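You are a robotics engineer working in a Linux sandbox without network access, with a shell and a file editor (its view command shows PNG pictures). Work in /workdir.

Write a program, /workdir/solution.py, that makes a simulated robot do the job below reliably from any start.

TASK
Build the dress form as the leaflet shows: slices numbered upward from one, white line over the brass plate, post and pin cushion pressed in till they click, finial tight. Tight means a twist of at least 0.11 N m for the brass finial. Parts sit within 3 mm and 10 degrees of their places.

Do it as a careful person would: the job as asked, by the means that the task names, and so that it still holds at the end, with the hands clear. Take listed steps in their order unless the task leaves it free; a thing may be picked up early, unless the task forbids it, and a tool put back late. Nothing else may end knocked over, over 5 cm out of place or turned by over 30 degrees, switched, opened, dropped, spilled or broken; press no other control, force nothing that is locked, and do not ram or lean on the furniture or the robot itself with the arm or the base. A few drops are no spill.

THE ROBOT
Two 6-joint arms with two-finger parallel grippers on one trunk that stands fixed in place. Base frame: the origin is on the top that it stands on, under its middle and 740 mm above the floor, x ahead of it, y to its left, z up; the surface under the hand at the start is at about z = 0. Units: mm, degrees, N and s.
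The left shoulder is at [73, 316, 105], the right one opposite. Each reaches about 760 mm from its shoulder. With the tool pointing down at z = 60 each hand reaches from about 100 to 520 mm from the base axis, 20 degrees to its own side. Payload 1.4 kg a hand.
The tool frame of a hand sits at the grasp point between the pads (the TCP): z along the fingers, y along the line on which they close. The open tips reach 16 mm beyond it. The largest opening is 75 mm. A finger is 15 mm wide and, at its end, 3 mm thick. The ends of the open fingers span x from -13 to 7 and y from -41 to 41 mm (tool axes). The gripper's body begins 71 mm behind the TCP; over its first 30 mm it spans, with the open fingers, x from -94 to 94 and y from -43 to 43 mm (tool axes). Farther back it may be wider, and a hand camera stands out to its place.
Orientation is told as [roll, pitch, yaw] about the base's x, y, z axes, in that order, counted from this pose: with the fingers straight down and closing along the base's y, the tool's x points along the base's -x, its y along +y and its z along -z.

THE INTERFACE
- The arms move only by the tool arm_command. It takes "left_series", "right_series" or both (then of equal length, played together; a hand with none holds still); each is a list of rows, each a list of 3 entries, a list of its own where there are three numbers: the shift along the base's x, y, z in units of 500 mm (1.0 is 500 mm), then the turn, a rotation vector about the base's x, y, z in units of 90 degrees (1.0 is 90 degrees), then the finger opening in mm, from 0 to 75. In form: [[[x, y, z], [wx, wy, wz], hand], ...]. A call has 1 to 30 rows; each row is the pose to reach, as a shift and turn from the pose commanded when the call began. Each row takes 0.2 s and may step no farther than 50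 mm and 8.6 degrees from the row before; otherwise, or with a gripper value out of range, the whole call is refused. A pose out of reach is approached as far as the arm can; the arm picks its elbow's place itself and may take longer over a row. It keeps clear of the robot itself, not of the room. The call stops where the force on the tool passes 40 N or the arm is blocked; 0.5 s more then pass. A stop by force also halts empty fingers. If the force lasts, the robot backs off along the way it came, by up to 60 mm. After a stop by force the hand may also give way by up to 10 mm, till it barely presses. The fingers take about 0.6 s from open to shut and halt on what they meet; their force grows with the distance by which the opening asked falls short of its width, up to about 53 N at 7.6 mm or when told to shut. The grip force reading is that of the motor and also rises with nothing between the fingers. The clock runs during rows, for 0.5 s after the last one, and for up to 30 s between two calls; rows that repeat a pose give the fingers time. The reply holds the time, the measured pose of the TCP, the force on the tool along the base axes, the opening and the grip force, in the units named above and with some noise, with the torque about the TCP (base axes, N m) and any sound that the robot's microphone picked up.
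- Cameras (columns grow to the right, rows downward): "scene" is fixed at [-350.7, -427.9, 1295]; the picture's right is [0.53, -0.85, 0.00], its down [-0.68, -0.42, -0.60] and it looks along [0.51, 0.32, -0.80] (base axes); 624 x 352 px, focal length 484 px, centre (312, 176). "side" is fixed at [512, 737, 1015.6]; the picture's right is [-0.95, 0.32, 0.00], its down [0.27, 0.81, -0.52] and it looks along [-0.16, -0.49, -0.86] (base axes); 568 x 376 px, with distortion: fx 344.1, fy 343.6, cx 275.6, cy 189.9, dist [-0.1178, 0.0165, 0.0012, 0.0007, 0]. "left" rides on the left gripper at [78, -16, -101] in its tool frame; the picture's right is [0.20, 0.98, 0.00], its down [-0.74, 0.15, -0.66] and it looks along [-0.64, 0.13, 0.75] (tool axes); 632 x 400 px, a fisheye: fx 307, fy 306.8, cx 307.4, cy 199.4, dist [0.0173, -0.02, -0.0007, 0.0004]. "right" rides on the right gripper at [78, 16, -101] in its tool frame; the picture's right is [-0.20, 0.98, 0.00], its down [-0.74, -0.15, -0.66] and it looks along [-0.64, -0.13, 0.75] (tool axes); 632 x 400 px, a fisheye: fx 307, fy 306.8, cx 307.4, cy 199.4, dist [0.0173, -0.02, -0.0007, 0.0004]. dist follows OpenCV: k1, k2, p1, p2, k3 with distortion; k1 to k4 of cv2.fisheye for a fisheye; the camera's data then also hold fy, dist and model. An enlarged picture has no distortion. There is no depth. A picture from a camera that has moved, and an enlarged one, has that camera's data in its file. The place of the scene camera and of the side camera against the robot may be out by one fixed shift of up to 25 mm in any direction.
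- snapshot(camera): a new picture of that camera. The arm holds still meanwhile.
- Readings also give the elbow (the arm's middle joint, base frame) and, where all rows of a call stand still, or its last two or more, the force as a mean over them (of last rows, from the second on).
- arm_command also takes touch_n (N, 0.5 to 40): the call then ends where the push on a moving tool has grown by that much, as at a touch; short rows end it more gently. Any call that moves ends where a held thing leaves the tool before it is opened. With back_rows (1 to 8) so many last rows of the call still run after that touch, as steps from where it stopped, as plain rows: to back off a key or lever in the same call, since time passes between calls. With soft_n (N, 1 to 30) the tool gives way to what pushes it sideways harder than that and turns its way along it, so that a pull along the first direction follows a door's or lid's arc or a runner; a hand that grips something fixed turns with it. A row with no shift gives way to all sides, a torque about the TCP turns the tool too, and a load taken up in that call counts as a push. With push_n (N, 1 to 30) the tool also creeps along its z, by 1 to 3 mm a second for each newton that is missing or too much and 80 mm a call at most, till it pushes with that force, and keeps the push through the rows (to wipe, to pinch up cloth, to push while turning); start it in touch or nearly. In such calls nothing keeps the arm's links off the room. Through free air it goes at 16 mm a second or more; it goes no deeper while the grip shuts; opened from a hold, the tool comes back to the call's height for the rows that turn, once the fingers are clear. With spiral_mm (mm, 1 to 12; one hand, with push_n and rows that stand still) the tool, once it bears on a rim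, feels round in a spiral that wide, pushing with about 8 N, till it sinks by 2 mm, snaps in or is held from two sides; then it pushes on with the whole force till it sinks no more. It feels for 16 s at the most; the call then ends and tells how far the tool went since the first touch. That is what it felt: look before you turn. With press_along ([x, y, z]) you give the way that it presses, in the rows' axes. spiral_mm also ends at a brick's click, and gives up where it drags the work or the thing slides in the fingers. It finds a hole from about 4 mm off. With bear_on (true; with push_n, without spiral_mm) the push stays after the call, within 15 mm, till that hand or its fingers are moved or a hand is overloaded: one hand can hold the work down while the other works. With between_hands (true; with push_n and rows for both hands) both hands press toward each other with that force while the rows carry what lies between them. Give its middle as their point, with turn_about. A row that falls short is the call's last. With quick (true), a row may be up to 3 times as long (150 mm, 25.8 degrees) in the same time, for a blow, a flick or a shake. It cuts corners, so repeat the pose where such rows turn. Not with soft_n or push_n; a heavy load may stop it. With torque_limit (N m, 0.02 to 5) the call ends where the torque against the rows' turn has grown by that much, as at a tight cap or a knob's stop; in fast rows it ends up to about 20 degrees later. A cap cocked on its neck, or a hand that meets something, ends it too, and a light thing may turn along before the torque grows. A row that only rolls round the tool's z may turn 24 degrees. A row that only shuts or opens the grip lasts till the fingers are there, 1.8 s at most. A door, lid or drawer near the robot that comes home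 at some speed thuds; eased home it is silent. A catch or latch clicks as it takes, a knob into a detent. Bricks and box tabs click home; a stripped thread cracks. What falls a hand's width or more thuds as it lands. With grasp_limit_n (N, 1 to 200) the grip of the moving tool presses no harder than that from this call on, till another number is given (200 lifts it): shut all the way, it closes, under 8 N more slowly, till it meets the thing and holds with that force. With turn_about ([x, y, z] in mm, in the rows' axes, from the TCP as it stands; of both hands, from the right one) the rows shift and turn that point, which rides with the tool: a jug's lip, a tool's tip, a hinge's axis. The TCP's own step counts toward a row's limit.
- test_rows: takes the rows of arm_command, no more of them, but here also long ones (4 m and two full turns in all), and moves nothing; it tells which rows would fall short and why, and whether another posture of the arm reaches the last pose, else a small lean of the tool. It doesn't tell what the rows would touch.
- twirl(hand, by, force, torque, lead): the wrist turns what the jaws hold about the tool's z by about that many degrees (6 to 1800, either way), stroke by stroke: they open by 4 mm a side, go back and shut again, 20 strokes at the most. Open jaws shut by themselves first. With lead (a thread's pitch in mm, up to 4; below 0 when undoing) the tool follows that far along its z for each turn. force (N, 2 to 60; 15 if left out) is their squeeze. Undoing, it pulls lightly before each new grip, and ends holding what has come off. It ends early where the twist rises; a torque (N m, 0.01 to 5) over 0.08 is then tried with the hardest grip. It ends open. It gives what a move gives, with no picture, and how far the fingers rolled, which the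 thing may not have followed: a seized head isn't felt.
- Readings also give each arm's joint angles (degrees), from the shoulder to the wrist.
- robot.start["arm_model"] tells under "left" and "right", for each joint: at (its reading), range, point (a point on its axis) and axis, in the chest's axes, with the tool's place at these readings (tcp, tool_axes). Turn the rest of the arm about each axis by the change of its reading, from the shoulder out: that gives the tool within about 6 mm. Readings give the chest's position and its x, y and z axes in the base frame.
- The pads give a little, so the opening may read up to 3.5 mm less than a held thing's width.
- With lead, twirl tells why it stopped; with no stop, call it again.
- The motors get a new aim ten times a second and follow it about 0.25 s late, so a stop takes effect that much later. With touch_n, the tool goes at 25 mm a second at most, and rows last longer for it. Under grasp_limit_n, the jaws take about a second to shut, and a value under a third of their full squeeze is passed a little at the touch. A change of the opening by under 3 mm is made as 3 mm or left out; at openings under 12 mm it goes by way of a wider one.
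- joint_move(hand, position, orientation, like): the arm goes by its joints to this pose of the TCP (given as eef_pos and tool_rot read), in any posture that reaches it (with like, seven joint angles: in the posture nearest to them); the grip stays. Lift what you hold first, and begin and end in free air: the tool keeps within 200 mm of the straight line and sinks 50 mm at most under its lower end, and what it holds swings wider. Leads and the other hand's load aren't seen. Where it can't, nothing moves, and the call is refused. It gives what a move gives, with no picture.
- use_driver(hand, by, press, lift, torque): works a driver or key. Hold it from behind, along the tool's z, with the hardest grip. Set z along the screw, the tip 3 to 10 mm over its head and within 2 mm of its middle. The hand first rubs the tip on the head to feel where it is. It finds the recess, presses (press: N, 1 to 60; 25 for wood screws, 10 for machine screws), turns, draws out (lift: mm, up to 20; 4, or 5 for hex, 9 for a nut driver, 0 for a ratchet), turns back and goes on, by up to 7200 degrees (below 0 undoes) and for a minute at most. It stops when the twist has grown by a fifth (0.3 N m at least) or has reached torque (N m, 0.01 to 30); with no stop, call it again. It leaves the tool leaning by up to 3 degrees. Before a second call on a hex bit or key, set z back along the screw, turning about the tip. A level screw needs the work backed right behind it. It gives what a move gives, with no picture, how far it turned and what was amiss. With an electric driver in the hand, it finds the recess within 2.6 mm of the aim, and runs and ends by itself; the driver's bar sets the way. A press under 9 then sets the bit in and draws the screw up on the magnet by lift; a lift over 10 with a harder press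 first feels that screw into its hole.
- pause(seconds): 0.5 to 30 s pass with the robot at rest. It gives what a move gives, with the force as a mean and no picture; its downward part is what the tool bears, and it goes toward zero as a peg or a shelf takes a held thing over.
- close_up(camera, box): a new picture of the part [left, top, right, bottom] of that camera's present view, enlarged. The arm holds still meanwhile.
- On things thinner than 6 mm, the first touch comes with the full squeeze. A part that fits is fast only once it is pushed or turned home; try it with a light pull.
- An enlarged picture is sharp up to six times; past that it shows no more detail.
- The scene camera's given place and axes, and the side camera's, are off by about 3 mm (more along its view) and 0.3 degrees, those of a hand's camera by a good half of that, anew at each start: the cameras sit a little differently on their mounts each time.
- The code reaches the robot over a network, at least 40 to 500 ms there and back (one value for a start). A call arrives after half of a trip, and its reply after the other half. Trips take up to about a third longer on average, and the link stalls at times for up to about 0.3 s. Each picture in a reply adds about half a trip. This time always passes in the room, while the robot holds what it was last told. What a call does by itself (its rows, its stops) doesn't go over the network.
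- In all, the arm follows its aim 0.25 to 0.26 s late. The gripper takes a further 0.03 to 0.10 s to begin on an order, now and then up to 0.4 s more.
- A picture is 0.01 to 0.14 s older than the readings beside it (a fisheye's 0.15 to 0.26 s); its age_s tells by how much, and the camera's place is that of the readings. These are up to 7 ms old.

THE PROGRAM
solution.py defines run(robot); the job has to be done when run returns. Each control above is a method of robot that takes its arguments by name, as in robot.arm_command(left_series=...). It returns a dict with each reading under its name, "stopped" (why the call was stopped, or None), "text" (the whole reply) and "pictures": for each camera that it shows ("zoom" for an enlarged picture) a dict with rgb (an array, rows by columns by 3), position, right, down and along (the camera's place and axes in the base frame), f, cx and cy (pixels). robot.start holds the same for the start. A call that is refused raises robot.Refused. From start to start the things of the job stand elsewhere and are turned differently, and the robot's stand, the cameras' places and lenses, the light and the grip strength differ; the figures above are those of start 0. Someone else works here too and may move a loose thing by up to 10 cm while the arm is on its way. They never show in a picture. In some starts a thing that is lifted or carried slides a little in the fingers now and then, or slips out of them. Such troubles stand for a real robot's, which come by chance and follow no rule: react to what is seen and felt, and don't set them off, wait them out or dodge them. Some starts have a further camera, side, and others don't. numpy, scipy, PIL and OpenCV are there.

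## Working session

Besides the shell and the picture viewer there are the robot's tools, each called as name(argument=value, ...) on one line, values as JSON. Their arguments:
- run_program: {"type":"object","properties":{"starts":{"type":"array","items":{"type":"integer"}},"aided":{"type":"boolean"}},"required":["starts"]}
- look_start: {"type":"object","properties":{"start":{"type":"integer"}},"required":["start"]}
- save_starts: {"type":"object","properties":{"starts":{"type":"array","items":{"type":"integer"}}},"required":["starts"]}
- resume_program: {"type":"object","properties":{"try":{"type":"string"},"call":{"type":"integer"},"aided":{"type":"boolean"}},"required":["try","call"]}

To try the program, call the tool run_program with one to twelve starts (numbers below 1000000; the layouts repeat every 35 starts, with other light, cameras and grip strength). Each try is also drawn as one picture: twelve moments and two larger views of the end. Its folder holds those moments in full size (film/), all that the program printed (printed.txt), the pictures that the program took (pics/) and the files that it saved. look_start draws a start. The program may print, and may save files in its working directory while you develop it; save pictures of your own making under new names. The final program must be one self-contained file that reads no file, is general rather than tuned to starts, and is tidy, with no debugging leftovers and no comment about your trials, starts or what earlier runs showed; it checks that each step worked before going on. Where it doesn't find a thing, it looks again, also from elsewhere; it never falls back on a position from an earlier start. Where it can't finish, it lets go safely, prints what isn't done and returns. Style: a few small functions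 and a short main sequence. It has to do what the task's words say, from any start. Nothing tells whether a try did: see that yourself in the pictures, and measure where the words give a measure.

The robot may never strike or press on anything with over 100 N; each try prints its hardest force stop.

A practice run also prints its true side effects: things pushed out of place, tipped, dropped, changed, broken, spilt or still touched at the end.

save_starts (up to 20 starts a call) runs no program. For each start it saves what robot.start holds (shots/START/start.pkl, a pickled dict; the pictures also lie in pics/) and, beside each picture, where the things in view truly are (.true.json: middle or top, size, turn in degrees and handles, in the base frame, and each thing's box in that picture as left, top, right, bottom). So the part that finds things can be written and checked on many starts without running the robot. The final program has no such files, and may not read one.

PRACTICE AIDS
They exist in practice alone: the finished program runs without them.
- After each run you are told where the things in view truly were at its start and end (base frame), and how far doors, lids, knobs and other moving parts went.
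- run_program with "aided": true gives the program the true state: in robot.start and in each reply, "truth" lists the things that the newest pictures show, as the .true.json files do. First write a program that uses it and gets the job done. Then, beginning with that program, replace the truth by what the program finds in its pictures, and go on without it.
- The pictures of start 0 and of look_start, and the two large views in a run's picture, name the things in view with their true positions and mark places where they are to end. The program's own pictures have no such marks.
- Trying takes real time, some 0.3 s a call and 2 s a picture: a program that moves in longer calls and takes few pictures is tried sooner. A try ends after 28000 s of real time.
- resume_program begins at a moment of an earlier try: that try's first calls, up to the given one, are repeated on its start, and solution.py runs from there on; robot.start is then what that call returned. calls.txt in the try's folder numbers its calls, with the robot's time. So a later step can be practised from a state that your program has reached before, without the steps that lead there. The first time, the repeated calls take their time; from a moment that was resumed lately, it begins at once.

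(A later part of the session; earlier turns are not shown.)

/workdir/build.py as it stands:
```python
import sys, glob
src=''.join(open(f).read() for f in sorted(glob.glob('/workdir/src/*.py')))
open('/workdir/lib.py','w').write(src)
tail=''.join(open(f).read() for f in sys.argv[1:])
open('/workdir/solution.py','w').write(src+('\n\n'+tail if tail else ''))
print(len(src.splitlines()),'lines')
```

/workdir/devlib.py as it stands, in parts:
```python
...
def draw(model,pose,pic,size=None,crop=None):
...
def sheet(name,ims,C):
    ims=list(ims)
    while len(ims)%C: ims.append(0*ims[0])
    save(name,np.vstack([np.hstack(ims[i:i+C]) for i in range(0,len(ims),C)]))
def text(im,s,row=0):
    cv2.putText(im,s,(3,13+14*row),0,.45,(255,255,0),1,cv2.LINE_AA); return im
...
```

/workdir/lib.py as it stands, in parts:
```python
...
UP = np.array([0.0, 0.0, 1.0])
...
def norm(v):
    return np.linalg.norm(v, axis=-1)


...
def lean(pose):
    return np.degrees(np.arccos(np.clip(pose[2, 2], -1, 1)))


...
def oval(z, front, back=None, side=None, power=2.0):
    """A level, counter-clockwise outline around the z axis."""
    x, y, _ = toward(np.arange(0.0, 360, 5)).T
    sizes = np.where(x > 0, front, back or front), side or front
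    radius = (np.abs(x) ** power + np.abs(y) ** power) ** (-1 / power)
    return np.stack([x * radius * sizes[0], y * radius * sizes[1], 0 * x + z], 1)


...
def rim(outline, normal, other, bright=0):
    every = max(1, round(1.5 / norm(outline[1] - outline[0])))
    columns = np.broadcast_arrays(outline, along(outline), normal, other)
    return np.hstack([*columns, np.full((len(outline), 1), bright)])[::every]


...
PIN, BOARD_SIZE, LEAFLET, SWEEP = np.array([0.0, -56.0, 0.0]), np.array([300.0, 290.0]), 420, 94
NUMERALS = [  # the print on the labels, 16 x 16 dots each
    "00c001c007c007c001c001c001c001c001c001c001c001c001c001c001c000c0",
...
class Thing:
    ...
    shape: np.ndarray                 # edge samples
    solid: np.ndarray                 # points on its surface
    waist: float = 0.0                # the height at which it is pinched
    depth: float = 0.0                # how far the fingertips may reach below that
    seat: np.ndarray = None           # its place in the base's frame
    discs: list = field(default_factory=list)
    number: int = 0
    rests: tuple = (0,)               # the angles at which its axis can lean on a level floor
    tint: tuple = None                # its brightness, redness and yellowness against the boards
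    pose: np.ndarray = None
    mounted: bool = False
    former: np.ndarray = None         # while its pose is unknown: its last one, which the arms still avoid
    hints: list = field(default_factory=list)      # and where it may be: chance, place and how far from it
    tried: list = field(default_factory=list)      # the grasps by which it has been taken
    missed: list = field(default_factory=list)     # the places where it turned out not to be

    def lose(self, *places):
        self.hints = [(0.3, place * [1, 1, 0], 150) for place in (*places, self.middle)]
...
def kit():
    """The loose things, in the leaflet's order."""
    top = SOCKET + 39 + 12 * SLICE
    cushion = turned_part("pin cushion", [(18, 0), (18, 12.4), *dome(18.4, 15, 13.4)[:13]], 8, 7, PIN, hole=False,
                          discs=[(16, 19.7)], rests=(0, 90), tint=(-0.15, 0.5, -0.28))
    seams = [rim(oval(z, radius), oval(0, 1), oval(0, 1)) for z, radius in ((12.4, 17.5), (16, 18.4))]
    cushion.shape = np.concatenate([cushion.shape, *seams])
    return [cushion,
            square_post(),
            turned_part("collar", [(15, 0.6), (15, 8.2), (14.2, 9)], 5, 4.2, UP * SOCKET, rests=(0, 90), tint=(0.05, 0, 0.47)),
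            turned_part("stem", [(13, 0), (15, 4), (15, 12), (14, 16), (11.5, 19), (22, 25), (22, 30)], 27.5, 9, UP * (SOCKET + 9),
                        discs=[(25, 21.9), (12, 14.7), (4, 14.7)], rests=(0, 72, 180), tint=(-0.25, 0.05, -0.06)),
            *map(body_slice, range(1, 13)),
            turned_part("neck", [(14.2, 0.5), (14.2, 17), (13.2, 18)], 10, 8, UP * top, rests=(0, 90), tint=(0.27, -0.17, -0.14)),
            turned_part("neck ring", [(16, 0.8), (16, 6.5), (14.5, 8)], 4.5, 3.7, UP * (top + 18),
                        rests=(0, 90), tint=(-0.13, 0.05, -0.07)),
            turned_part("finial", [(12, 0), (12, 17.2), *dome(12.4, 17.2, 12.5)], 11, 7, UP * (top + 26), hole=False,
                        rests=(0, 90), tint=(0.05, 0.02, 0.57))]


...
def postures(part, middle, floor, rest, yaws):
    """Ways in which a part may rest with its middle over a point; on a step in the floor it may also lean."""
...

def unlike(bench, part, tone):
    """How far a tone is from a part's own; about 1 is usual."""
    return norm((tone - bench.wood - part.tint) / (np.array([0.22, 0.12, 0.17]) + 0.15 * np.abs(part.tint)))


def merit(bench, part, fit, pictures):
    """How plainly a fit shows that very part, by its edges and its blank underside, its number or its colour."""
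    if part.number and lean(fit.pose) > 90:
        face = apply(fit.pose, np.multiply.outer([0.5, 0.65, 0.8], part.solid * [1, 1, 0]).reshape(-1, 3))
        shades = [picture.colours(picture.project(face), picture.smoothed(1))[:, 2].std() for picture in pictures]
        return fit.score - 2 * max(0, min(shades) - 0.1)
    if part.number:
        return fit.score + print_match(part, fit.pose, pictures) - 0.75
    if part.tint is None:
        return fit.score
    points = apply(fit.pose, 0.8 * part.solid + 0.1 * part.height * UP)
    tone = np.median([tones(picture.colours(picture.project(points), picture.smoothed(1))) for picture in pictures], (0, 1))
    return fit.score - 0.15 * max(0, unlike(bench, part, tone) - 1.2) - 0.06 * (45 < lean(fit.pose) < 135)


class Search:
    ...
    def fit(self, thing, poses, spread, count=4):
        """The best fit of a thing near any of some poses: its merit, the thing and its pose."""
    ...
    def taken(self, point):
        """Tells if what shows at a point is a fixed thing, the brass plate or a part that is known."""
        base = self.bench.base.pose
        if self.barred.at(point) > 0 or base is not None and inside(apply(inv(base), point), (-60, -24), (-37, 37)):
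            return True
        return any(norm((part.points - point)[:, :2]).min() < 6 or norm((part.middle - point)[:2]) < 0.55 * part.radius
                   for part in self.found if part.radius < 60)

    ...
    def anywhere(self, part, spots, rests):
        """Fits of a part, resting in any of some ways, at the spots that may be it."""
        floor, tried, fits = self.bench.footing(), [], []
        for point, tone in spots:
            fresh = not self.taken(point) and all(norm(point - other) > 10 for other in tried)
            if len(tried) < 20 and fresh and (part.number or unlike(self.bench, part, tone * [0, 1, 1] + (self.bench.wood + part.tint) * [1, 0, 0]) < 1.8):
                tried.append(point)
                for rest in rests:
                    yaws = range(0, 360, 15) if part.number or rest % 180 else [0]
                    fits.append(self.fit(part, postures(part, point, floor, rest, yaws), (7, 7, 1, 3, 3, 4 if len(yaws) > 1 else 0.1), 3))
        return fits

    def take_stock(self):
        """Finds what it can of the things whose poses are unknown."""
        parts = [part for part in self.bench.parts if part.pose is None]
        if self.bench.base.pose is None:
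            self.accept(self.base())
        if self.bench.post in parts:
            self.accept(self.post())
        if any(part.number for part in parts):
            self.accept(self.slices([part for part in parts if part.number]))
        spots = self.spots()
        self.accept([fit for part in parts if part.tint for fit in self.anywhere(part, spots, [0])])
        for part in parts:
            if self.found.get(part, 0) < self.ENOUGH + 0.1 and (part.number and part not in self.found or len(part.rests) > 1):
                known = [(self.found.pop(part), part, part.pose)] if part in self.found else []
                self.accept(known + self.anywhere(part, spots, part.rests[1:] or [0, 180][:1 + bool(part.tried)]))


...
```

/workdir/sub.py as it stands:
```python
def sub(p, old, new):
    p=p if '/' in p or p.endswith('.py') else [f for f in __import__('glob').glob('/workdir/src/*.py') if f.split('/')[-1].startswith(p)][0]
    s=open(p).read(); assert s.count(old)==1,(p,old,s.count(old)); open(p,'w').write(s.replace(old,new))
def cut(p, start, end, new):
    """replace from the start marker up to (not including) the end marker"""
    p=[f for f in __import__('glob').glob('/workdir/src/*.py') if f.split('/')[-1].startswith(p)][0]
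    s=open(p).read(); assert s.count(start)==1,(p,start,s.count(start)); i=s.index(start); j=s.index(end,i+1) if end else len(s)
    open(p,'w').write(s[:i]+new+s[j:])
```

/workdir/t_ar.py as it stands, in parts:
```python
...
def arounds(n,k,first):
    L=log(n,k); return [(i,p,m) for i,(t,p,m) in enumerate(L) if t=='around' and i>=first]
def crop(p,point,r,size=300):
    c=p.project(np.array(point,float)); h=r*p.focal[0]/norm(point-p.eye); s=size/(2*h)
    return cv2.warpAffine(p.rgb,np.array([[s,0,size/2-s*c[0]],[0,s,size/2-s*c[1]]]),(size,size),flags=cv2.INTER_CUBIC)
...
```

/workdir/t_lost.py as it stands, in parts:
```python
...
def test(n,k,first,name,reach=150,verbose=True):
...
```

```bash
cd /workdir && cat t_lost.py t_ar.py devlib.py mockdrop.py dev/full.py; cat tr.sh
```

```text
from t_ar import *
import time,re
lib.trace=lambda *a,**k:None
def before(n,k,name):
    call=None
    for l in open(f'/workdir/runs/{n:03d}_start{k}/trace.txt'):
        if l.startswith('== checkpoint'): call=int(l.split()[3])
        if l.startswith(f"== mount {{'part': '{name}'"): return ckpt(n,k,call)
def test(n,k,first,name,reach=150,verbose=True):
    b=before(n,k,name); part=next(p for p in b.parts if p.name==name)
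    part.tried=[frame()]; part.lose(); part.hints=[]
    A=arounds(n,k,first)[:4]; pics=[p for i,p,m in A]
    for p in pics: p.play=2.0
    t=time.time(); S=Search(b,pics,A[0][2]['at'],reach); acc=S.accept
    def accept(fits):
        if verbose: print('   fits',[(round(v,2),apply(P,UP*th.height/2).round().tolist(),round(lean(P)),bool(S.taken(apply(P,UP*th.height/2)))) for v,th,P in sorted(fits,key=lambda f:-f[0])[:3]])
        acc(fits)
    S.accept=accept; S.take_stock()
    print(k,name, S.found.get(part), None if part.pose is None else (part.middle, lean(part.pose)), round(time.time()-t))
    return b,part,S,pics
if __name__=='__main__':
    b,part,S,pics=test(42,3,333,'neck ring'); print([(p.round().tolist(),(t-b.wood).round(2).tolist(),bool(S.taken(p))) for p,t in S.spots() if norm(p-[451,225,10])<25],b.finial.middle)
    b,part,S,pics=test(42,2,10,'pin cushion'); print([(p.round().tolist(),(t-b.wood).round(2).tolist(),bool(S.taken(p))) for p,t in S.spots() if norm(p-[365,440,20])<30])
from devlib import *
import sys
def arounds(n,k,first):
    L=log(n,k); return [(i,p,m) for i,(t,p,m) in enumerate(L) if t=='around' and i>=first]
def crop(p,point,r,size=300):
    c=p.project(np.array(point,float)); h=r*p.focal[0]/norm(point-p.eye); s=size/(2*h)
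    return cv2.warpAffine(p.rgb,np.array([[s,0,size/2-s*c[0]],[0,s,size/2-s*c[1]]]),(size,size),flags=cv2.INTER_CUBIC)
if __name__=='__main__':
    ims=[]
    for n,k,first,pt in [(39,13,375,(450,-10,20)),(39,12,132,(88,158,7))]:
        for i,p,m in arounds(n,k,first)[:4]: ims.append(text(crop(p,np.array(pt),70),f'{k}#{i}'))
    sheet('a',ims,4)
import pickle, glob, os, numpy as np, cv2
import lib
from lib import *
from truth import truth
class R: pass
def mk(d):
    p=Picture.__new__(Picture); p.__dict__.update(d); p._smoothed={}; return p
def load(k, redo=False):
    cache=f'/workdir/data/cal{k}.pkl'
    f=sorted(glob.glob(f'/workdir/runs/*_start{k}/survey.pkl'))[0]
    start,ds=pickle.load(open(f,'rb'))
    r=R(); r.start=start
    arms=[Arm(r,'left'),Arm(r,'right')]
    if os.path.exists(cache) and not redo:
        errs,ds,points=pickle.load(open(cache,'rb'))
        for a,e in zip(arms,errs): a.errors=e
        pics=[mk(d) for d in ds]
    else:
        pics=[mk(d) for d in ds]
        points=calibrate(arms,pics)
        for p in pics: p._free=None
        pickle.dump(([a.errors for a in arms],[p.__dict__ for p in pics],points),open(cache,'wb'))
    return arms,pics,points
def save(name,rgb):
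    cv2.imwrite(f'/workdir/v/{name}.png',np.ascontiguousarray(np.clip(rgb,0,255).astype(np.uint8)[...,::-1]))
def mosaic(pics,xs,ys,z):
    P=np.stack([*np.meshgrid(xs,ys,indexing='ij'),np.full((len(xs),len(ys)),float(z))],-1)
    best=np.zeros(P.shape[:2]); img=np.zeros(P.shape,np.float32)
    for p in pics:
        px=p.project(P); d=P-p.eye
        res=p.focal[0]/norm(d)*np.abs(unit(d)[...,2])*p.shows(px)
        m=res>best; img[m]=p.colours(px)[m]; best=np.maximum(best,res)
    return img

class M:
    def __init__(s,shape,discs=()): s.shape,s.discs=shape,discs
def draw(model,pose,pic,size=None,crop=None):
    im=pic.rgb.copy(); k=1
    pts=in_sight(model.shape,apply(inv(pose),pic.eye),model.discs)[0]
    px=pic.project(apply(pose,pts))
    if crop:
        c=pic.project(apply(pose,model.shape[:,:3].mean(0))); h=max(12,crop*pic.focal[0]/norm(pose[:3,3]-pic.eye)); k=size/(2*h)
        A=np.array([[k,0,size/2-k*c[0]],[0,k,size/2-k*c[1]]]); im=cv2.warpAffine(im,A,(size,size),flags=cv2.INTER_CUBIC); px=px@A[:,:2].T+A[:,2]
    elif size:
        k=size/im.shape[1]; im=cv2.resize(im,None,fx=k,fy=k,interpolation=cv2.INTER_AREA); px=(px+.5)*k-.5
    for u,v in px: cv2.circle(im,(int(u*16),int(v*16)),16,(0,255,255),-1,cv2.LINE_AA,4)
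    return im
def sheet(name,ims,C):
    ims=list(ims)
    while len(ims)%C: ims.append(0*ims[0])
    save(name,np.vstack([np.hstack(ims[i:i+C]) for i in range(0,len(ims),C)]))
def text(im,s,row=0):
    cv2.putText(im,s,(3,13+14*row),0,.45,(255,255,0),1,cv2.LINE_AA); return im
np.set_printoptions(suppress=True,linewidth=220,precision=2)
def getlog(n,k='*'):
    f=open(glob.glob(f'/workdir/runs/{n:03d}_start{k}/log.pkl')[0],'rb'); out=[]
    def pic(d):
        p=mk(d)
        if p.rgb.ndim<3: p.rgb=cv2.imdecode(p.rgb,1)
        if 'mask' in d: p._free=np.unpackbits(d['mask'])[:p.rgb.shape[0]*p.rgb.shape[1]].reshape(p.rgb.shape[:2])>0
        return p
    while True:
        try: t,d,m=pickle.load(f)
        except EOFError: return out
        if 'side' in m: m['side']=pic(m['side'])
        out.append((t,pic(d),m))
KIT={p.name:p for p in kit()+[base_plate()]}
def overlay(pic,items,size=400):
    im=pic.rgb.copy(); im[~pic.free]=(im[~pic.free]*.6+[30,0,0]).astype(np.uint8)
    k=size/im.shape[1]; im=cv2.resize(im,(size,int(im.shape[0]*k)),interpolation=cv2.INTER_AREA)
    for (model,pose),c in zip(items,[(0,255,255),(255,255,0),(255,0,255)]*20):
        px=(pic.project(apply(pose,in_sight(model.shape,apply(inv(pose),pic.eye),model.discs)[0]))+.5)*k-.5
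        for u,v in px: cv2.circle(im,(int(u*16),int(v*16)),12,c,-1,cv2.LINE_AA,4)
    out=np.zeros((size,size,3),np.uint8); out[:len(im)]=im[:size]
    return out
def show(n,idx,k='*',size=400,C=4,name='a'):
    L=getlog(n,k); ims=[]
    for i in idx:
        t,p,m=L[i]; items=[(KIT[m['part']],m['pose'])] if 'pose' in m else []
        if 'target' in m: items.append((KIT[m['target'][0]],m['target'][1]))
        for q in [p]+([m['side']] if 'side' in m else []): ims.append(text(overlay(q,items,size),f"#{i} {t} {m.get('part')} {m.get('score',0):.2f}"))
    sheet(name,ims,C)
lib.trace=lambda *a,**k: print('  ',*a,k or '')
def bench_for(k):
    arms,pics,P=load(k)
    b=Bench(arms[0].robot); b.arms=arms
    return b,pics,P
def mapped(k,redo=False):
    b,pics,P=bench_for(k); f=f'/workdir/data/map{k}.pkl'
    if redo or not os.path.exists(f):
        map_table(b,pics,P); pickle.dump((b.arms[0].stand,b.centre,b.wood,b.floor.heights,b.fixed.heights,b.sheet),open(f,'wb'))
    else:
        L,b.centre,b.wood,fl,fx,b.sheet=pickle.load(open(f,'rb')); b.floor,b.fixed=Ground(fl),Ground(fx)
        for a in b.arms: a.stand=L
        for p in pics: p.pose=L@p.pose
    return b,pics
STARTS=(0,2,4,5,7,8,9,12,13,16,17,18)
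def true_parts(k):
    """name -> (middle, truth entry) in the calibrated frame"""
    s=pickle.load(open('/workdir/data/gauge.pkl','rb'))[k]; out={}
    for t in truth(k):
        c=np.array(t['centre'],float); w=(c[0]+1j*c[1])*s[0]+s[1]
        if 'slice' in t['name']:
            cands=[n for n in range(1,13) if ['blue','pink','yellow','green'][(n-1)%4] in t['name']]
            n='slice %d'%min(cands,key=lambda n: abs(np.ptp(KIT[f'slice {n}'].solid[:,1])-t['size'][0])+abs(np.ptp(KIT[f'slice {n}'].solid[:,0])-t['size'][1]))
        else: n=next((m for m in ('neck ring','collar','stem','neck','cushion','finial','post') if m in t['name']),t['name'])
        out[n]=(np.array([w.real,w.imag,c[2]]),dict(t,yaw=t['yaw']+np.degrees(np.angle(s[0]))))
    return out
def searched(k):
    b,pics=mapped(k); f=f'/tmp/search{k}.pkl'; c=b.centre
    if os.path.exists(f):
        L=pickle.load(open(f,'rb')); oh=lib.overhead; it=iter(L); lib.overhead=lambda *a:next(it); S=Search(b,pics,c,560,.34); lib.overhead=oh
    else:
        oh=lib.overhead; L=[]; lib.overhead=lambda *a:(L.append(oh(*a)),L[-1])[1]; S=Search(b,pics,c,560,.34); lib.overhead=oh; pickle.dump(L,open(f,'wb'))
    return b,pics,S
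def ckpt(n,k,call=None):
    import gzip
    fs=sorted(glob.glob(f'/workdir/runs/{n:03d}_start{k}/ckpt_{call or "*"}_*.pkz'),key=lambda f:int(f.split('_')[-2]))
    s=pickle.load(gzip.open(fs[-1],'rb')); r=R(); r.start={**s['start'][1],'pictures':s['start'][2]}; b=Bench(r)
    un=lambda o: Ground(o[1]) if o[0]=='Ground' else o[1]
    for a,d in zip(b.arms,s['arms']):
        a.__dict__.update({k:un(v) for k,v in d.items()}); T=links(a.aim,a.foot)[-1]; q=a.aim
        a.reply={**r.start,a.name+'_eef_pos':T[:3,3],a.name+'_tool_rot':Rotation.from_matrix(T[:3,:3]@DOWN).as_euler('xyz',degrees=True),a.name+'_joint angles':[-a.side*q[0],q[1],0,q[2],q[3],90+a.side*q[4],a.side*q[5]]}
    b.__dict__.update({k:un(v) for k,v in s['bench'].items()})
    for p,d in zip(b.parts+[b.base],s['parts']): p.__dict__.update(d)
    return b
_L={}
def log(n,k):
    if (n,k) not in _L: _L.clear(); _L[n,k]=getlog(n,k)
    return _L[n,k]
def shows(items,size=300,C=4):
    ims=[]
    for n,k,i in items:
        t,p,m=log(n,k)[i]; it=[(KIT[m['part']],m['pose'])] if 'pose' in m else []
        ims.append(text(overlay(p,it,size),f"{k}#{i} {t} {m.get('part')} {m.get('score',0):.2f}"))
    sheet('a',ims,C)
from mockall import *
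k=int(sys.argv[1]); os.makedirs('/tmp/mock',exist_ok=True); os.chdir('/tmp/mock'); os.system('rm -f *')
r=Mock(pickle.load(open(f'/workdir/shots/{k}/start.pkl','rb')))
g={'__name__':'lib'}; exec(compile(open('/workdir/solution.py').read(),'/workdir/solution.py','exec'),g); fake(g,r)
ex=g['examine_post']; g['examine_post']=lambda b:None; g['merit']=lambda *a:1.0; g['survey']=survey=lambda bench:world(k,g,bench); g['STOP']=sys.argv[2]; g['seek']=lambda b,p:setattr(p,'pose',p.last_pose); g['settled']=lambda b,p:p.pose is not None
g['run'](r); os.system('tail -n 4 trace.txt | cut -c1-200; cat crash.txt 2>/dev/null')


_persist = persist


def persist(bench, step, *args, **k):
    import time
    trace("==", step.__name__, part=args and args[0].name, cpu=round(time.process_time()))
    _persist(bench, step, *args, **k)
    checkpoint(bench, f"after {step.__name__} {args and args[0].name}")


def run(robot):
    bench = restored(robot) or Bench(Counted(robot))
    try:
        if bench.centre is None:
            persist(bench, survey)
            import pickle
            pickle.dump((bench.arms[0].robot.start, [{**p.__dict__, "_free": None, "_smoothed": {}} for p in bench.pictures]), open("survey2.pkl", "wb"))
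        if not bench.cushion.mounted:
            if not getattr(bench, "located", 0):
                bench.located = 1
                persist(bench, locate_all)
            if STOP == "locate":
                return
            persist(bench, clear_way)
            persist(bench, turn_base)
        for part in bench.parts:
            if not part.mounted:
                persist(bench, mount, part)
            if part.name == STOP:
                return
        print("The dress form is built.")
    except Missing as reason:
        print(f"Giving up, as {reason}. Not mounted:", ", ".join(part.name for part in bench.parts if not part.mounted))
    leave(bench)
    trace("end", bench.arms[0], calls=bench.arms[0].robot.calls)


STOP = None
#!/bin/bash
# tr.sh RUN START FROM_REGEX [N] [exclude regex]
awk "/$3/{p=1} p" /workdir/runs/$1_start$2/trace.txt | grep -Ev "${5:-^sink|^press| side | around }" | sed -E 's/ +/ /g; s/\[ /[/g; s/ t=[0-9.]+//; s/ F\[[^]]*\]//; s/score //; s/array//g' | cut -c1-${W:-150} | head -${4:-40}
```

```bash
cd /workdir && export OMP_NUM_THREADS=1 OPENBLAS_NUM_THREADS=1 && cat src/e_fit.py | sed -n 1,210p
```

```text
# ---------------------------------------------------------------- fitting known shapes to pictures
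# A shape is a table of samples: point, tangent (zero on a smooth wall), the normals of the two faces
# that meet there, and 1 or -1 where the left side is known to be brighter or darker.

def edge(corners, normal=UP, other=None, bright=0, step=2.0):
    """Samples along straight lines."""
    corners, rows = np.array(corners, float), []
    for a, b in zip(corners, corners[1:]):
        count = max(2, int(norm(b - a) / step))
        rows += [[*(a + (b - a) * (i + 0.5) / count), *unit(b - a), *normal, *(normal if other is None else other), bright]
                 for i in range(count)]
    return np.array(rows)


def patch(xs, ys, z, bright, step=1.5):
    """The rim of a rectangle that is brighter or darker than the face it lies on."""
    return edge([(xs[i], ys[j], z) for i, j in ((0, 0), (1, 0), (1, 1), (0, 1), (0, 0))], bright=bright, step=step)


def oval(z, front, back=None, side=None, power=2.0):
    """A level, counter-clockwise outline around the z axis."""
    x, y, _ = toward(np.arange(0.0, 360, 5)).T
    sizes = np.where(x > 0, front, back or front), side or front
    radius = (np.abs(x) ** power + np.abs(y) ** power) ** (-1 / power)
    return np.stack([x * radius * sizes[0], y * radius * sizes[1], 0 * x + z], 1)


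def along(outline):
    return unit(np.roll(outline, -1, -2) - np.roll(outline, 1, -2))


def rim(outline, normal, other, bright=0):
    every = max(1, round(1.5 / norm(outline[1] - outline[0])))
    columns = np.broadcast_arrays(outline, along(outline), normal, other)
    return np.hstack([*columns, np.full((len(outline), 1), bright)])[::every]


def loft(outlines):
    """Samples of the solid between outlines, given from the bottom up."""
    rings = np.array(outlines)
    walls = unit(np.cross(along(rings[:-1] + rings[1:]), rings[1:] - rings[:-1]))
    faces = [-UP, *walls, UP]
    rows = [rim(ring, below, above) for ring, below, above in zip(rings, faces, faces[1:])
            if np.mean(np.sum(below * above, -1)) < 0.8]
    for low, high, wall in zip(rings, rings[1:], walls):
        count = int(norm(high - low).mean() / 1.5) + 1
        rows += [np.hstack([low + (high - low) * (i + 0.5) / count, 0 * wall, wall, wall, 0 * wall[:, :1]])
                 for i in range(count)]
    return np.concatenate(rows)


def in_sight(shape, eye, discs):
    """The samples that show as an edge from the eye, with their tangents; discs (z, radius) may hide them."""
    points, tangents, normal, other = np.split(shape[:, :12], 4, 1)
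    view = unit(eye - points)
    facing = np.maximum(np.sum(normal * view, 1), np.sum(other * view, 1))
    smooth = ~tangents.any(1)
    seen = np.where(smooth, np.abs(facing) < 0.045, facing > 0.04)
    for z, radius in discs:
        way = (z - points[:, 2]) / (view[:, 2] + 1e-9)
        seen &= (way < 0.1) | (norm((points + way[:, None] * view)[:, :2]) > radius)
    across = unit(np.where(smooth[:, None], normal, np.cross(view, tangents)))
    return points[seen], across[seen], np.cross(across, view)[seen], shape[seen, 12]


def seen_edges(model, pose, picture):
    """Evenly spread points on the model's edges that a picture shows: points, directions across and ahead, brighter side."""
    points, across, ahead, bright = in_sight(model.shape, apply(inv(pose), picture.eye), model.discs)
    points, across, ahead = apply(pose, points), across @ pose[:3, :3].T, ahead @ pose[:3, :3].T
    pixels = picture.project(points)
    cells = np.rint(pixels / max(1, picture.focal[0] / norm(pose[:3, 3] - picture.eye)))
    keep = np.unique(cells @ [1e5, 1], return_index=True)[1]
    keep = np.sort(keep[picture.shows(pixels[keep])])
    return points[keep], across[keep], ahead[keep], bright[keep]


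def edge_offsets(model, pose, picture, reach):
    """Where the picture has each edge of the model: points, directions across, offsets (mm), and clarity."""
    points, across, ahead, bright = seen_edges(model, pose, picture)
    if len(points) < 8:
        return np.zeros((0, 3)), np.zeros((0, 3)), np.zeros(0), np.zeros(0)
    at = picture.project(points)
    by_across, by_ahead = picture.project(points + np.array([across, ahead])) - at
    scale = np.median(norm(by_across))
    step = max(reach / 10, 0.35 / scale)
    offsets = np.arange(-12, 13) * step
    line = at[:, None] + offsets[:, None] * by_across[:, None]
    image = picture.smoothed(step * scale)
    colours = np.mean([picture.colours(line + side * by_ahead[:, None], image) for side in (-0.6, 0, 0.6)], 0)
    change = colours[:, 2:] - colours[:, :-2]
    strength = np.where(bright[:, None], bright[:, None] * change.sum(2) / 1.7, norm(change)).clip(0)
    strength *= picture.shows(line[:, 1:-1]) * max(1, 1 / (step * scale))
    rows = np.arange(len(at))
    best = 1 + (np.sqrt(strength) * np.exp(-(offsets[1:-1] / (12 * step)) ** 2))[:, 1:-1].argmax(1)
    before, peak, after = (strength[rows, best + i] for i in (-1, 0, 1))
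    between_steps = np.clip((after - before) / np.maximum(2 * (2 * peak - before - after), 1e-6), -1, 1)
    clarity = peak ** 2 / (peak ** 2 + 0.08 ** 2) * (peak >= np.maximum(before, after))
    return points, across, offsets[best + 1] + between_steps * step, clarity


@dataclass
class Guess:
    """A rough pose of a model. spread tells how far it may be out: shifts along and turns about the pivot's axes."""
    model: object
    pose: np.ndarray
    pictures: list
    spread: tuple
    pivot: np.ndarray = None

    def __post_init__(self):
        self.pivot = frame(at=self.pose[:3, 3]) if self.pivot is None else self.pivot

    def centre(self, pose):
        return (pose @ inv(self.pose) @ self.pivot)[:3, 3]

    def gone(self, pose):
        return np.concatenate([self.centre(pose) - self.pivot[:3, 3], rotvec(pose @ inv(self.pose))])

    @property
    def firmness(self):
        axes = block_diag(self.pivot[:3, :3], self.pivot[:3, :3])
        return axes * np.array(self.spread, float) ** -2.0 @ axes.T


def fit_together(guesses, starts, play, reach):
    """Moves models onto their edges in the same views, each of which may be out by its play (mm).

    Returns the poses and, for each model, how well each of its edge points is met.
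    """
    poses, shifts, views = list(starts), np.zeros((len(play), 3)), 6 * len(guesses)
    firmness = block_diag(*(guess.firmness for guess in guesses), np.diag(np.repeat(play, 3) ** -2.0))
    grain = min(norm(guesses[0].pivot[:3, 3] - picture.eye) / picture.focal[0] for picture in guesses[0].pictures)
    for span in np.geomspace(reach, min(reach, 1.0), 4).repeat(2):
        rows, centres = [], [guess.centre(pose) for guess, pose in zip(guesses, poses)]
        for k, (guess, pose) in enumerate(zip(guesses, poses)):
            for i, picture in enumerate(guess.pictures):
                points, across, offsets, clarity = edge_offsets(guess.model, shifted(pose, shifts[i]), picture, span)
                slopes = np.zeros((len(points), len(firmness)))
                slopes[:, 6 * k:6 * k + 6] = np.hstack([across, np.radians(np.cross(points - centres[k], across))])
                slopes[:, views + 3 * i:views + 3 * i + 3] = across
                rows.append((slopes, offsets, clarity, np.full(len(points), k)))
        slopes, offsets, clarity, owner = map(np.concatenate, zip(*rows))
        gone = np.concatenate([guess.gone(pose) for guess, pose in zip(guesses, poses)] + [shifts.ravel()])
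        step, width = np.zeros(len(firmness)), max(span / 4, grain / 2)
        for scale in (2 * width, width, width, width):
            weight = clarity / (1 + ((offsets - slopes @ step) / scale) ** 2) ** 2 / (9 * width ** 2)
            step = np.linalg.solve(slopes.T * weight @ slopes + firmness, slopes.T @ (weight * offsets) - firmness @ gone)
        poses = [shifted(turned(pose, by[3:], centre), by[:3]) for pose, centre, by in zip(poses, centres, step[:views].reshape(-1, 6))]
        shifts += step[views:].reshape(-1, 3)
    met = clarity * np.exp(-((offsets - slopes @ step) / max(0.6, 1.2 * grain)) ** 2)
    return poses, [met[owner == k] for k in range(len(guesses))]


def share(met):
    return float(met.sum() / max(20, len(met)))


def likely_poses(guess, step):
    """The shifted poses within a guess's spread that lay most of its edges on edges of the pictures, with their merits."""
    counts = (2.2 * np.array(guess.spread[:3]) / step).astype(int)
    grid = (np.moveaxis(np.indices(2 * counts + 1), 0, -1) - counts) * step
    moves, total, seen = grid.reshape(-1, 3) @ guess.pivot[:3, :3].T, 0.0, 0
    for picture in guess.pictures:
        points, _, ahead, _ = seen_edges(guess.model, guess.pose, picture)
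        every = len(points) // 150 + 1
        if len(points) > 8:
            points, ahead, seen = points[::every], ahead[::every], seen + len(points)
            at = picture.project(points)
            angle, slopes = np.radians(2 * heading(picture.project(points + ahead) - at)), picture.project(points + np.eye(3)[:, None]) - at
            lines = picture.colours(at + np.tensordot(moves, slopes, 1), picture.lines(step * np.median(norm(slopes).max(0))))
            total = total + every * (lines[..., 0] @ np.cos(angle) + lines[..., 1] @ np.sin(angle))
    merit = np.reshape(total - 0.01 * max(seen, 1) * norm(grid / guess.spread[:3]).ravel() ** 2, grid.shape[:3])
    peaks = np.flatnonzero(merit == ndimage.maximum_filter(merit, 5))
    return [(merit.flat[i], guess, shifted(guess.pose, moves[i])) for i in peaks[np.argsort(-merit.flat[peaks])[:2]]]


@dataclass
class Fit:
    """A model's pose, the share of its edges that are met there, and the weight of that evidence."""
    pose: np.ndarray
    score: float
    weight: float


def locate(*guesses, tries=2, step=1.0):
    """The best fit of a model near any of some guesses."""
    starts, fits = sorted((start for guess in guesses for start in likely_poses(guess, step)), key=lambda start: -start[0]), []
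    for _, guess, start in starts[:tries]:
        play = [picture.play if len(guess.pictures) > 1 else 0.01 for picture in guess.pictures]
        (pose,), (met,) = fit_together([guess], [start], play, 2.5 * step)
        doubt = 0.005 * guess.gone(pose) @ guess.firmness @ guess.gone(pose)
        fits.append(Fit(pose, share(met), np.sum(met - 0.35 - doubt)))
    return max(fits, key=lambda fit: fit.weight)


def locate_widely(guess, turns, spread, plain=0.75):
    """Like locate; where the model is not plainly there, it is also sought farther off and turned about the pivot's axes."""
    fit, axes = locate(guess), guess.pivot[:3, :3]
    if fit.score > plain:
        return fit
    wide = [Guess(guess.model, turned(guess.pose, axes @ turn, guess.pivot[:3, 3]), guess.pictures, spread, guess.pivot) for turn in turns]
    other = locate(*wide, tries=8, step=2.0).pose
    other = locate(Guess(guess.model, other, guess.pictures, guess.spread, frame(axes, guess.centre(other))))
    return other if other.weight > 1.2 * fit.weight and other.score > fit.score + 0.04 else fit
```

```bash
cd /workdir && export OMP_NUM_THREADS=1 OPENBLAS_NUM_THREADS=1 && cat > t_c2.py <<'E'
from t_ar import *
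ims=[]
for n,k,first,pt in [(42,2,10,(365,440,22)),(42,6,6,(385,290,18))]:
    for i,p,m in arounds(n,k,first)[:4]: ims.append(text(crop(p,np.array(pt),40,250),f'{k}#{i}'))
sheet('a',ims,4)
E
python3 t_c2.py
```

```text
(no output)
```

View /workdir/v/a.png

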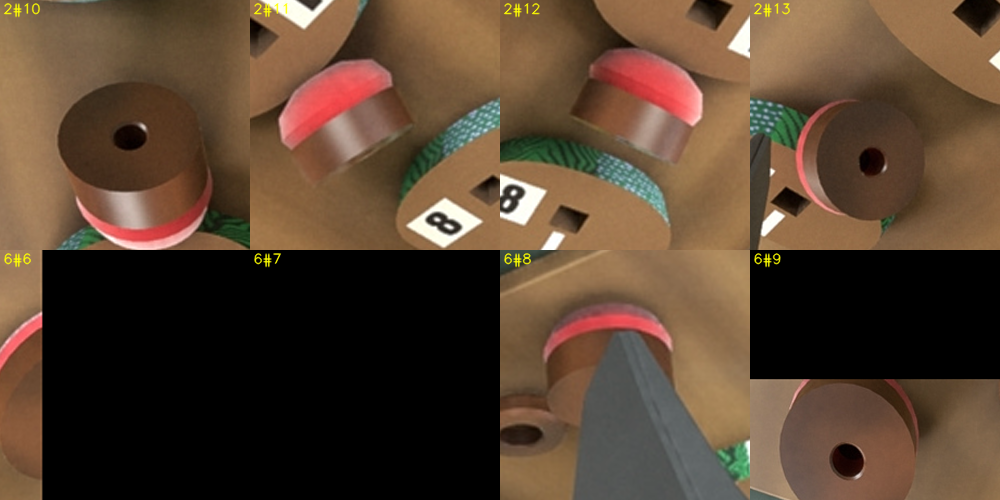

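```bash
cd /workdir && export OMP_NUM_THREADS=1 OPENBLAS_NUM_THREADS=1 && cp -r src /tmp/src_042 && grep -n "tint" src/*.py mock*.py dev/*.py | cut -c1-140; cat > e1.py <<'E'
from sub import *
sub('f_','''    tint: tuple = None                # its brightness, redness and yellowness against the boards
''','''    tints: tuple = ()                 # its brightness, redness and yellowness against the boards; last, those of its underside
''')
sub('f_','''discs=[(16, 19.7)], rests=(0, 90), tint=(-0.15, 0.5, -0.28))''','''discs=[(16, 19.7)], rests=(0, 90, 120, 145, 170), tints=((-0.15, 0.5, -0.28), DARK_WOOD))''')
sub('f_','''    cushion.shape = np.concatenate([cushion.shape, *seams])''','''    cushion.shape = np.concatenate([cushion.shape, *seams, rim(oval(0, 4), -UP, -UP)])''')
sub('f_','tint=(0.05, 0, 0.47))','tints=((0.05, 0, 0.47),))')
sub('f_','tint=(-0.25, 0.05, -0.06))','tints=(DARK_WOOD,))')
sub('f_','tint=(0.27, -0.17, -0.14))','tints=((0.27, -0.17, -0.14),))')
sub('f_','tint=(-0.13, 0.05, -0.07))','tints=((-0.13, 0.05, -0.07),))')
sub('f_','tint=(0.05, 0.02, 0.57))','tints=((0.05, 0.02, 0.57),))')
sub('f_','NUMERALS = [','DARK_WOOD = (-0.25, 0.05, -0.06)\nNUMERALS = [')
cut('h_ufind','def unlike(','def merit(','''def unlike(bench, part, angle, tone, weights=1):
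    """How far a tone is from that of a part which leans by an angle; about 1 is usual."""
    tint = part.tints[-1 if angle > 110 else 0]
    return norm(weights * (tone - bench.wood - tint) / (np.array([0.22, 0.12, 0.17]) + 0.15 * np.abs(tint)))


''')
sub('h_ufind','    if part.tint is None:','    if not part.tints:')
sub('h_ufind','unlike(bench, part, tone) - 1.2','unlike(bench, part, lean(fit.pose), tone) - 1.2')
cut('h_ufind','        for point, tone in spots:','    def take_stock','''        for point, tone in spots:
            angles = [rest for rest in rests if part.number or unlike(self.bench, part, rest, tone, np.array([0, 1, 1])) < 1.8]
            if angles and len(tried) < 20 and not self.taken(point) and all(norm(point - other) > 10 for other in tried):
                tried.append(point)
                for rest in angles:
                    yaws = range(0, 360, 15) if part.number or rest % 180 else [0]
                    fits.append(self.fit(part, postures(part, point, floor, rest, yaws), (7, 7, 1, 3, 3, 4 if len(yaws) > 1 else 0.1), 3))
        return fits

''')
sub('h_ufind','if part.tint for fit','if part.tints for fit')
E
python3 e1.py; python3 build.py; cat > t_c2.py <<'E'
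from t_lost import *
def fresh(b):
    for p,q in zip(b.parts,kit()): p.tints,p.rests,p.shape=q.tints,q.rests,q.shape
    return b
import t_lost; _b=t_lost.before; t_lost.before=lambda *a:fresh(_b(*a))
if __name__=='__main__':
    ims=[]
    for k,first in ((2,10),(6,6),(6,10),(6,14)):
        b,part,S,pics=test(42,k,first,'pin cushion')
        if part.pose is not None: ims+=[draw(part,part.pose,p,250,40) for p in pics]; pickle.dump(part.pose,open(f'/tmp/cu{k}.pkl','wb'))
    sheet('a',ims,4)
E
python3 t_c2.py
```

```text
src/f_things.py:37:    tint: tuple = None                # its brightness, redness and yellowness against the boards
src/f_things.py:156:                          discs=[(16, 19.7)], rests=(0, 90), tint=(-0.15, 0.5, -0.28))
src/f_things.py:161:            turned_part("collar", [(15, 0.6), (15, 8.2), (14.2, 9)], 5, 4.2, UP * SOCKET, rests=(0, 90), tint=(0.05, 0, 
src/f_things.py:163:                        discs=[(25, 21.9), (12, 14.7), (4, 14.7)], rests=(0, 72, 180), tint=(-0.25, 0.05, -0.06)),
src/f_things.py:165:            turned_part("neck", [(14.2, 0.5), (14.2, 17), (13.2, 18)], 10, 8, UP * top, rests=(0, 90), tint=(0.27, -0.17
src/f_things.py:167:                        rests=(0, 90), tint=(-0.13, 0.05, -0.07)),
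src/f_things.py:169:                        rests=(0, 90), tint=(0.05, 0.02, 0.57))]
src/h_ufind.py:44:    return norm((tone - bench.wood - part.tint) / (np.array([0.22, 0.12, 0.17]) + 0.15 * np.abs(part.tint)))
src/h_ufind.py:55:    if part.tint is None:
src/h_ufind.py:149:            if len(tried) < 20 and fresh and (part.number or unlike(self.bench, part, tone * [0, 1, 1] + (self.bench.wood
src/h_ufind.py:166:        self.accept([fit for part in parts if part.tint for fit in self.anywhere(part, spots, [0])])
2598 lines
   fits [(np.float64(0.04), [366.0, 430.0, 21.0], 1, False)]
   fits [(np.float64(0.27), [360.0, 262.0, 15.0], 171, True), (np.float64(0.24), [363.0, 262.0, 16.0], 144, True), (np.float64(0.23), [417.0, 524.0, 25.0], 136, False)]
2 pin cushion None None 28
   fits []
   fits [(np.float64(0.24), [498.0, 25.0, 21.0], 168, False), (np.float64(0.21), [361.0, 22.0, 16.0], 145, False), (np.float64(0.21), [498.0, 26.0, 24.0], 127, False)]
6 pin cushion None None 68
   fits []
   fits [(np.float64(0.69), [382.0, 274.0, 22.0], 179, False), (np.float64(0.66), [382.0, 274.0, 22.0], 178, False), (np.float64(0.62), [381.0, 274.0, 22.0], 178, False)]
6 pin cushion 0.6942027415262919 (array([382.05, 273.92,  22.  ]), np.float64(179.09106601786016)) 44
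   fits []
   fits [(np.float64(0.26), [486.0, 26.0, 23.0], 145, False), (np.float64(0.21), [383.0, -95.0, 23.0], 169, True), (np.float64(0.19), [479.0, 17.0, 14.0], 169, False)]
6 pin cushion None None 27
```

View /workdir/v/a.png

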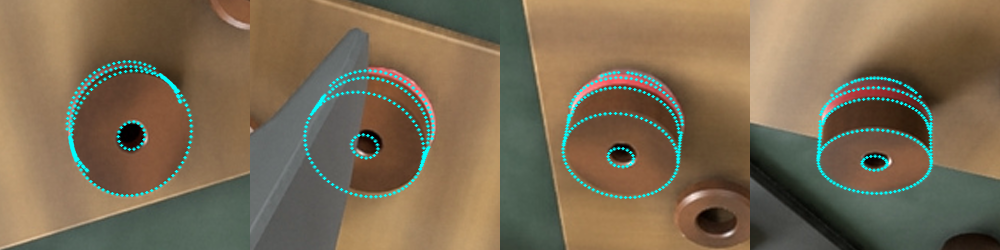

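```bash
cd /workdir && export OMP_NUM_THREADS=1 OPENBLAS_NUM_THREADS=1 && cat > e1.py <<'E'
from sub import *
sub('h_ufind','''    tint = part.tints[-1 if angle > 110 else 0]
    return norm(weights * (tone - bench.wood - tint) / (np.array([0.22, 0.12, 0.17]) + 0.15 * np.abs(tint)))''',
'''    tints = np.linspace(part.tints[0], part.tints[-1 if angle > 60 else 0], 3)
    return norm(weights * (tone - bench.wood - tints) / (np.array([0.22, 0.12, 0.17]) + 0.15 * np.abs(tints))).min()''')
sub('f_','rests=(0, 90, 120, 145, 170)','rests=(0, 90, 120, 150, 180)')
E
python3 e1.py; python3 build.py; sed -i 's/((2,10),(6,6),(6,10),(6,14))/((2,10),(6,10))/' t_c2.py; python3 t_c2.py
```

```text
2598 lines
   fits [(np.float64(0.04), [366.0, 430.0, 21.0], 1, False)]
   fits [(np.float64(0.36), [367.0, 428.0, 24.0], 148, False), (np.float64(0.31), [368.0, 430.0, 22.0], 179, False), (np.float64(0.31), [367.0, 426.0, 26.0], 124, False)]
2 pin cushion None None 29
   fits []
   fits [(np.float64(0.7), [382.0, 274.0, 21.0], 180, False), (np.float64(0.69), [382.0, 274.0, 21.0], 180, False), (np.float64(0.69), [382.0, 274.0, 21.0], 180, False)]
6 pin cushion 0.7023246681802987 (array([381.56, 274.03,  21.11]), np.float64(179.51057784874996)) 44
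```

View /workdir/v/a.png

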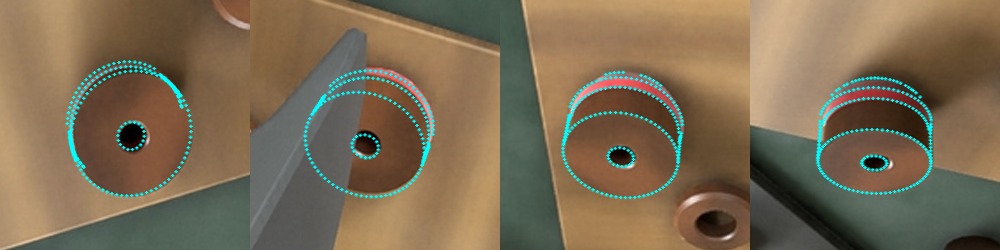

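```bash
cd /workdir && export OMP_NUM_THREADS=1 OPENBLAS_NUM_THREADS=1 && cat > e1.py <<'E'
from sub import *
sub('f_','rests=(0, 90, 120, 150, 180)','rests=(0, *range(90, 181, 15))')
E
python3 e1.py; python3 build.py; sed -i 's/((2,10),(6,10))/((2,10),(15,6),(15,10))/' t_c2.py; python3 t_c2.py
```

```text
2598 lines
   fits [(np.float64(0.04), [366.0, 430.0, 21.0], 1, False)]
   fits [(np.float64(0.62), [367.0, 427.0, 25.0], 131, False), (np.float64(0.36), [367.0, 428.0, 24.0], 148, False), (np.float64(0.33), [367.0, 428.0, 23.0], 165, False)]
2 pin cushion 0.6170989966119151 (array([366.51, 426.75,  25.12]), np.float64(131.1981807183003)) 59
   fits [(np.float64(0.09), [568.0, 530.0, 14.0], 1, False), (np.float64(0.08), [566.0, 528.0, 14.0], 1, False)]
   fits [(np.float64(0.68), [577.0, 536.0, 13.0], 180, False), (np.float64(0.67), [575.0, 535.0, 13.0], 180, False), (np.float64(0.66), [574.0, 534.0, 14.0], 180, False)]
15 pin cushion 0.6758584970723551 (array([576.59, 535.77,  13.27]), np.float64(179.68416721162404)) 73
   fits []
   fits [(np.float64(0.7), [576.0, 536.0, 13.0], 180, False), (np.float64(0.69), [575.0, 536.0, 13.0], 180, False), (np.float64(0.69), [576.0, 536.0, 13.0], 180, False)]
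15 pin cushion 0.7012529141468314 (array([575.87, 536.37,  13.42]), np.float64(179.87533934776377)) 79
```

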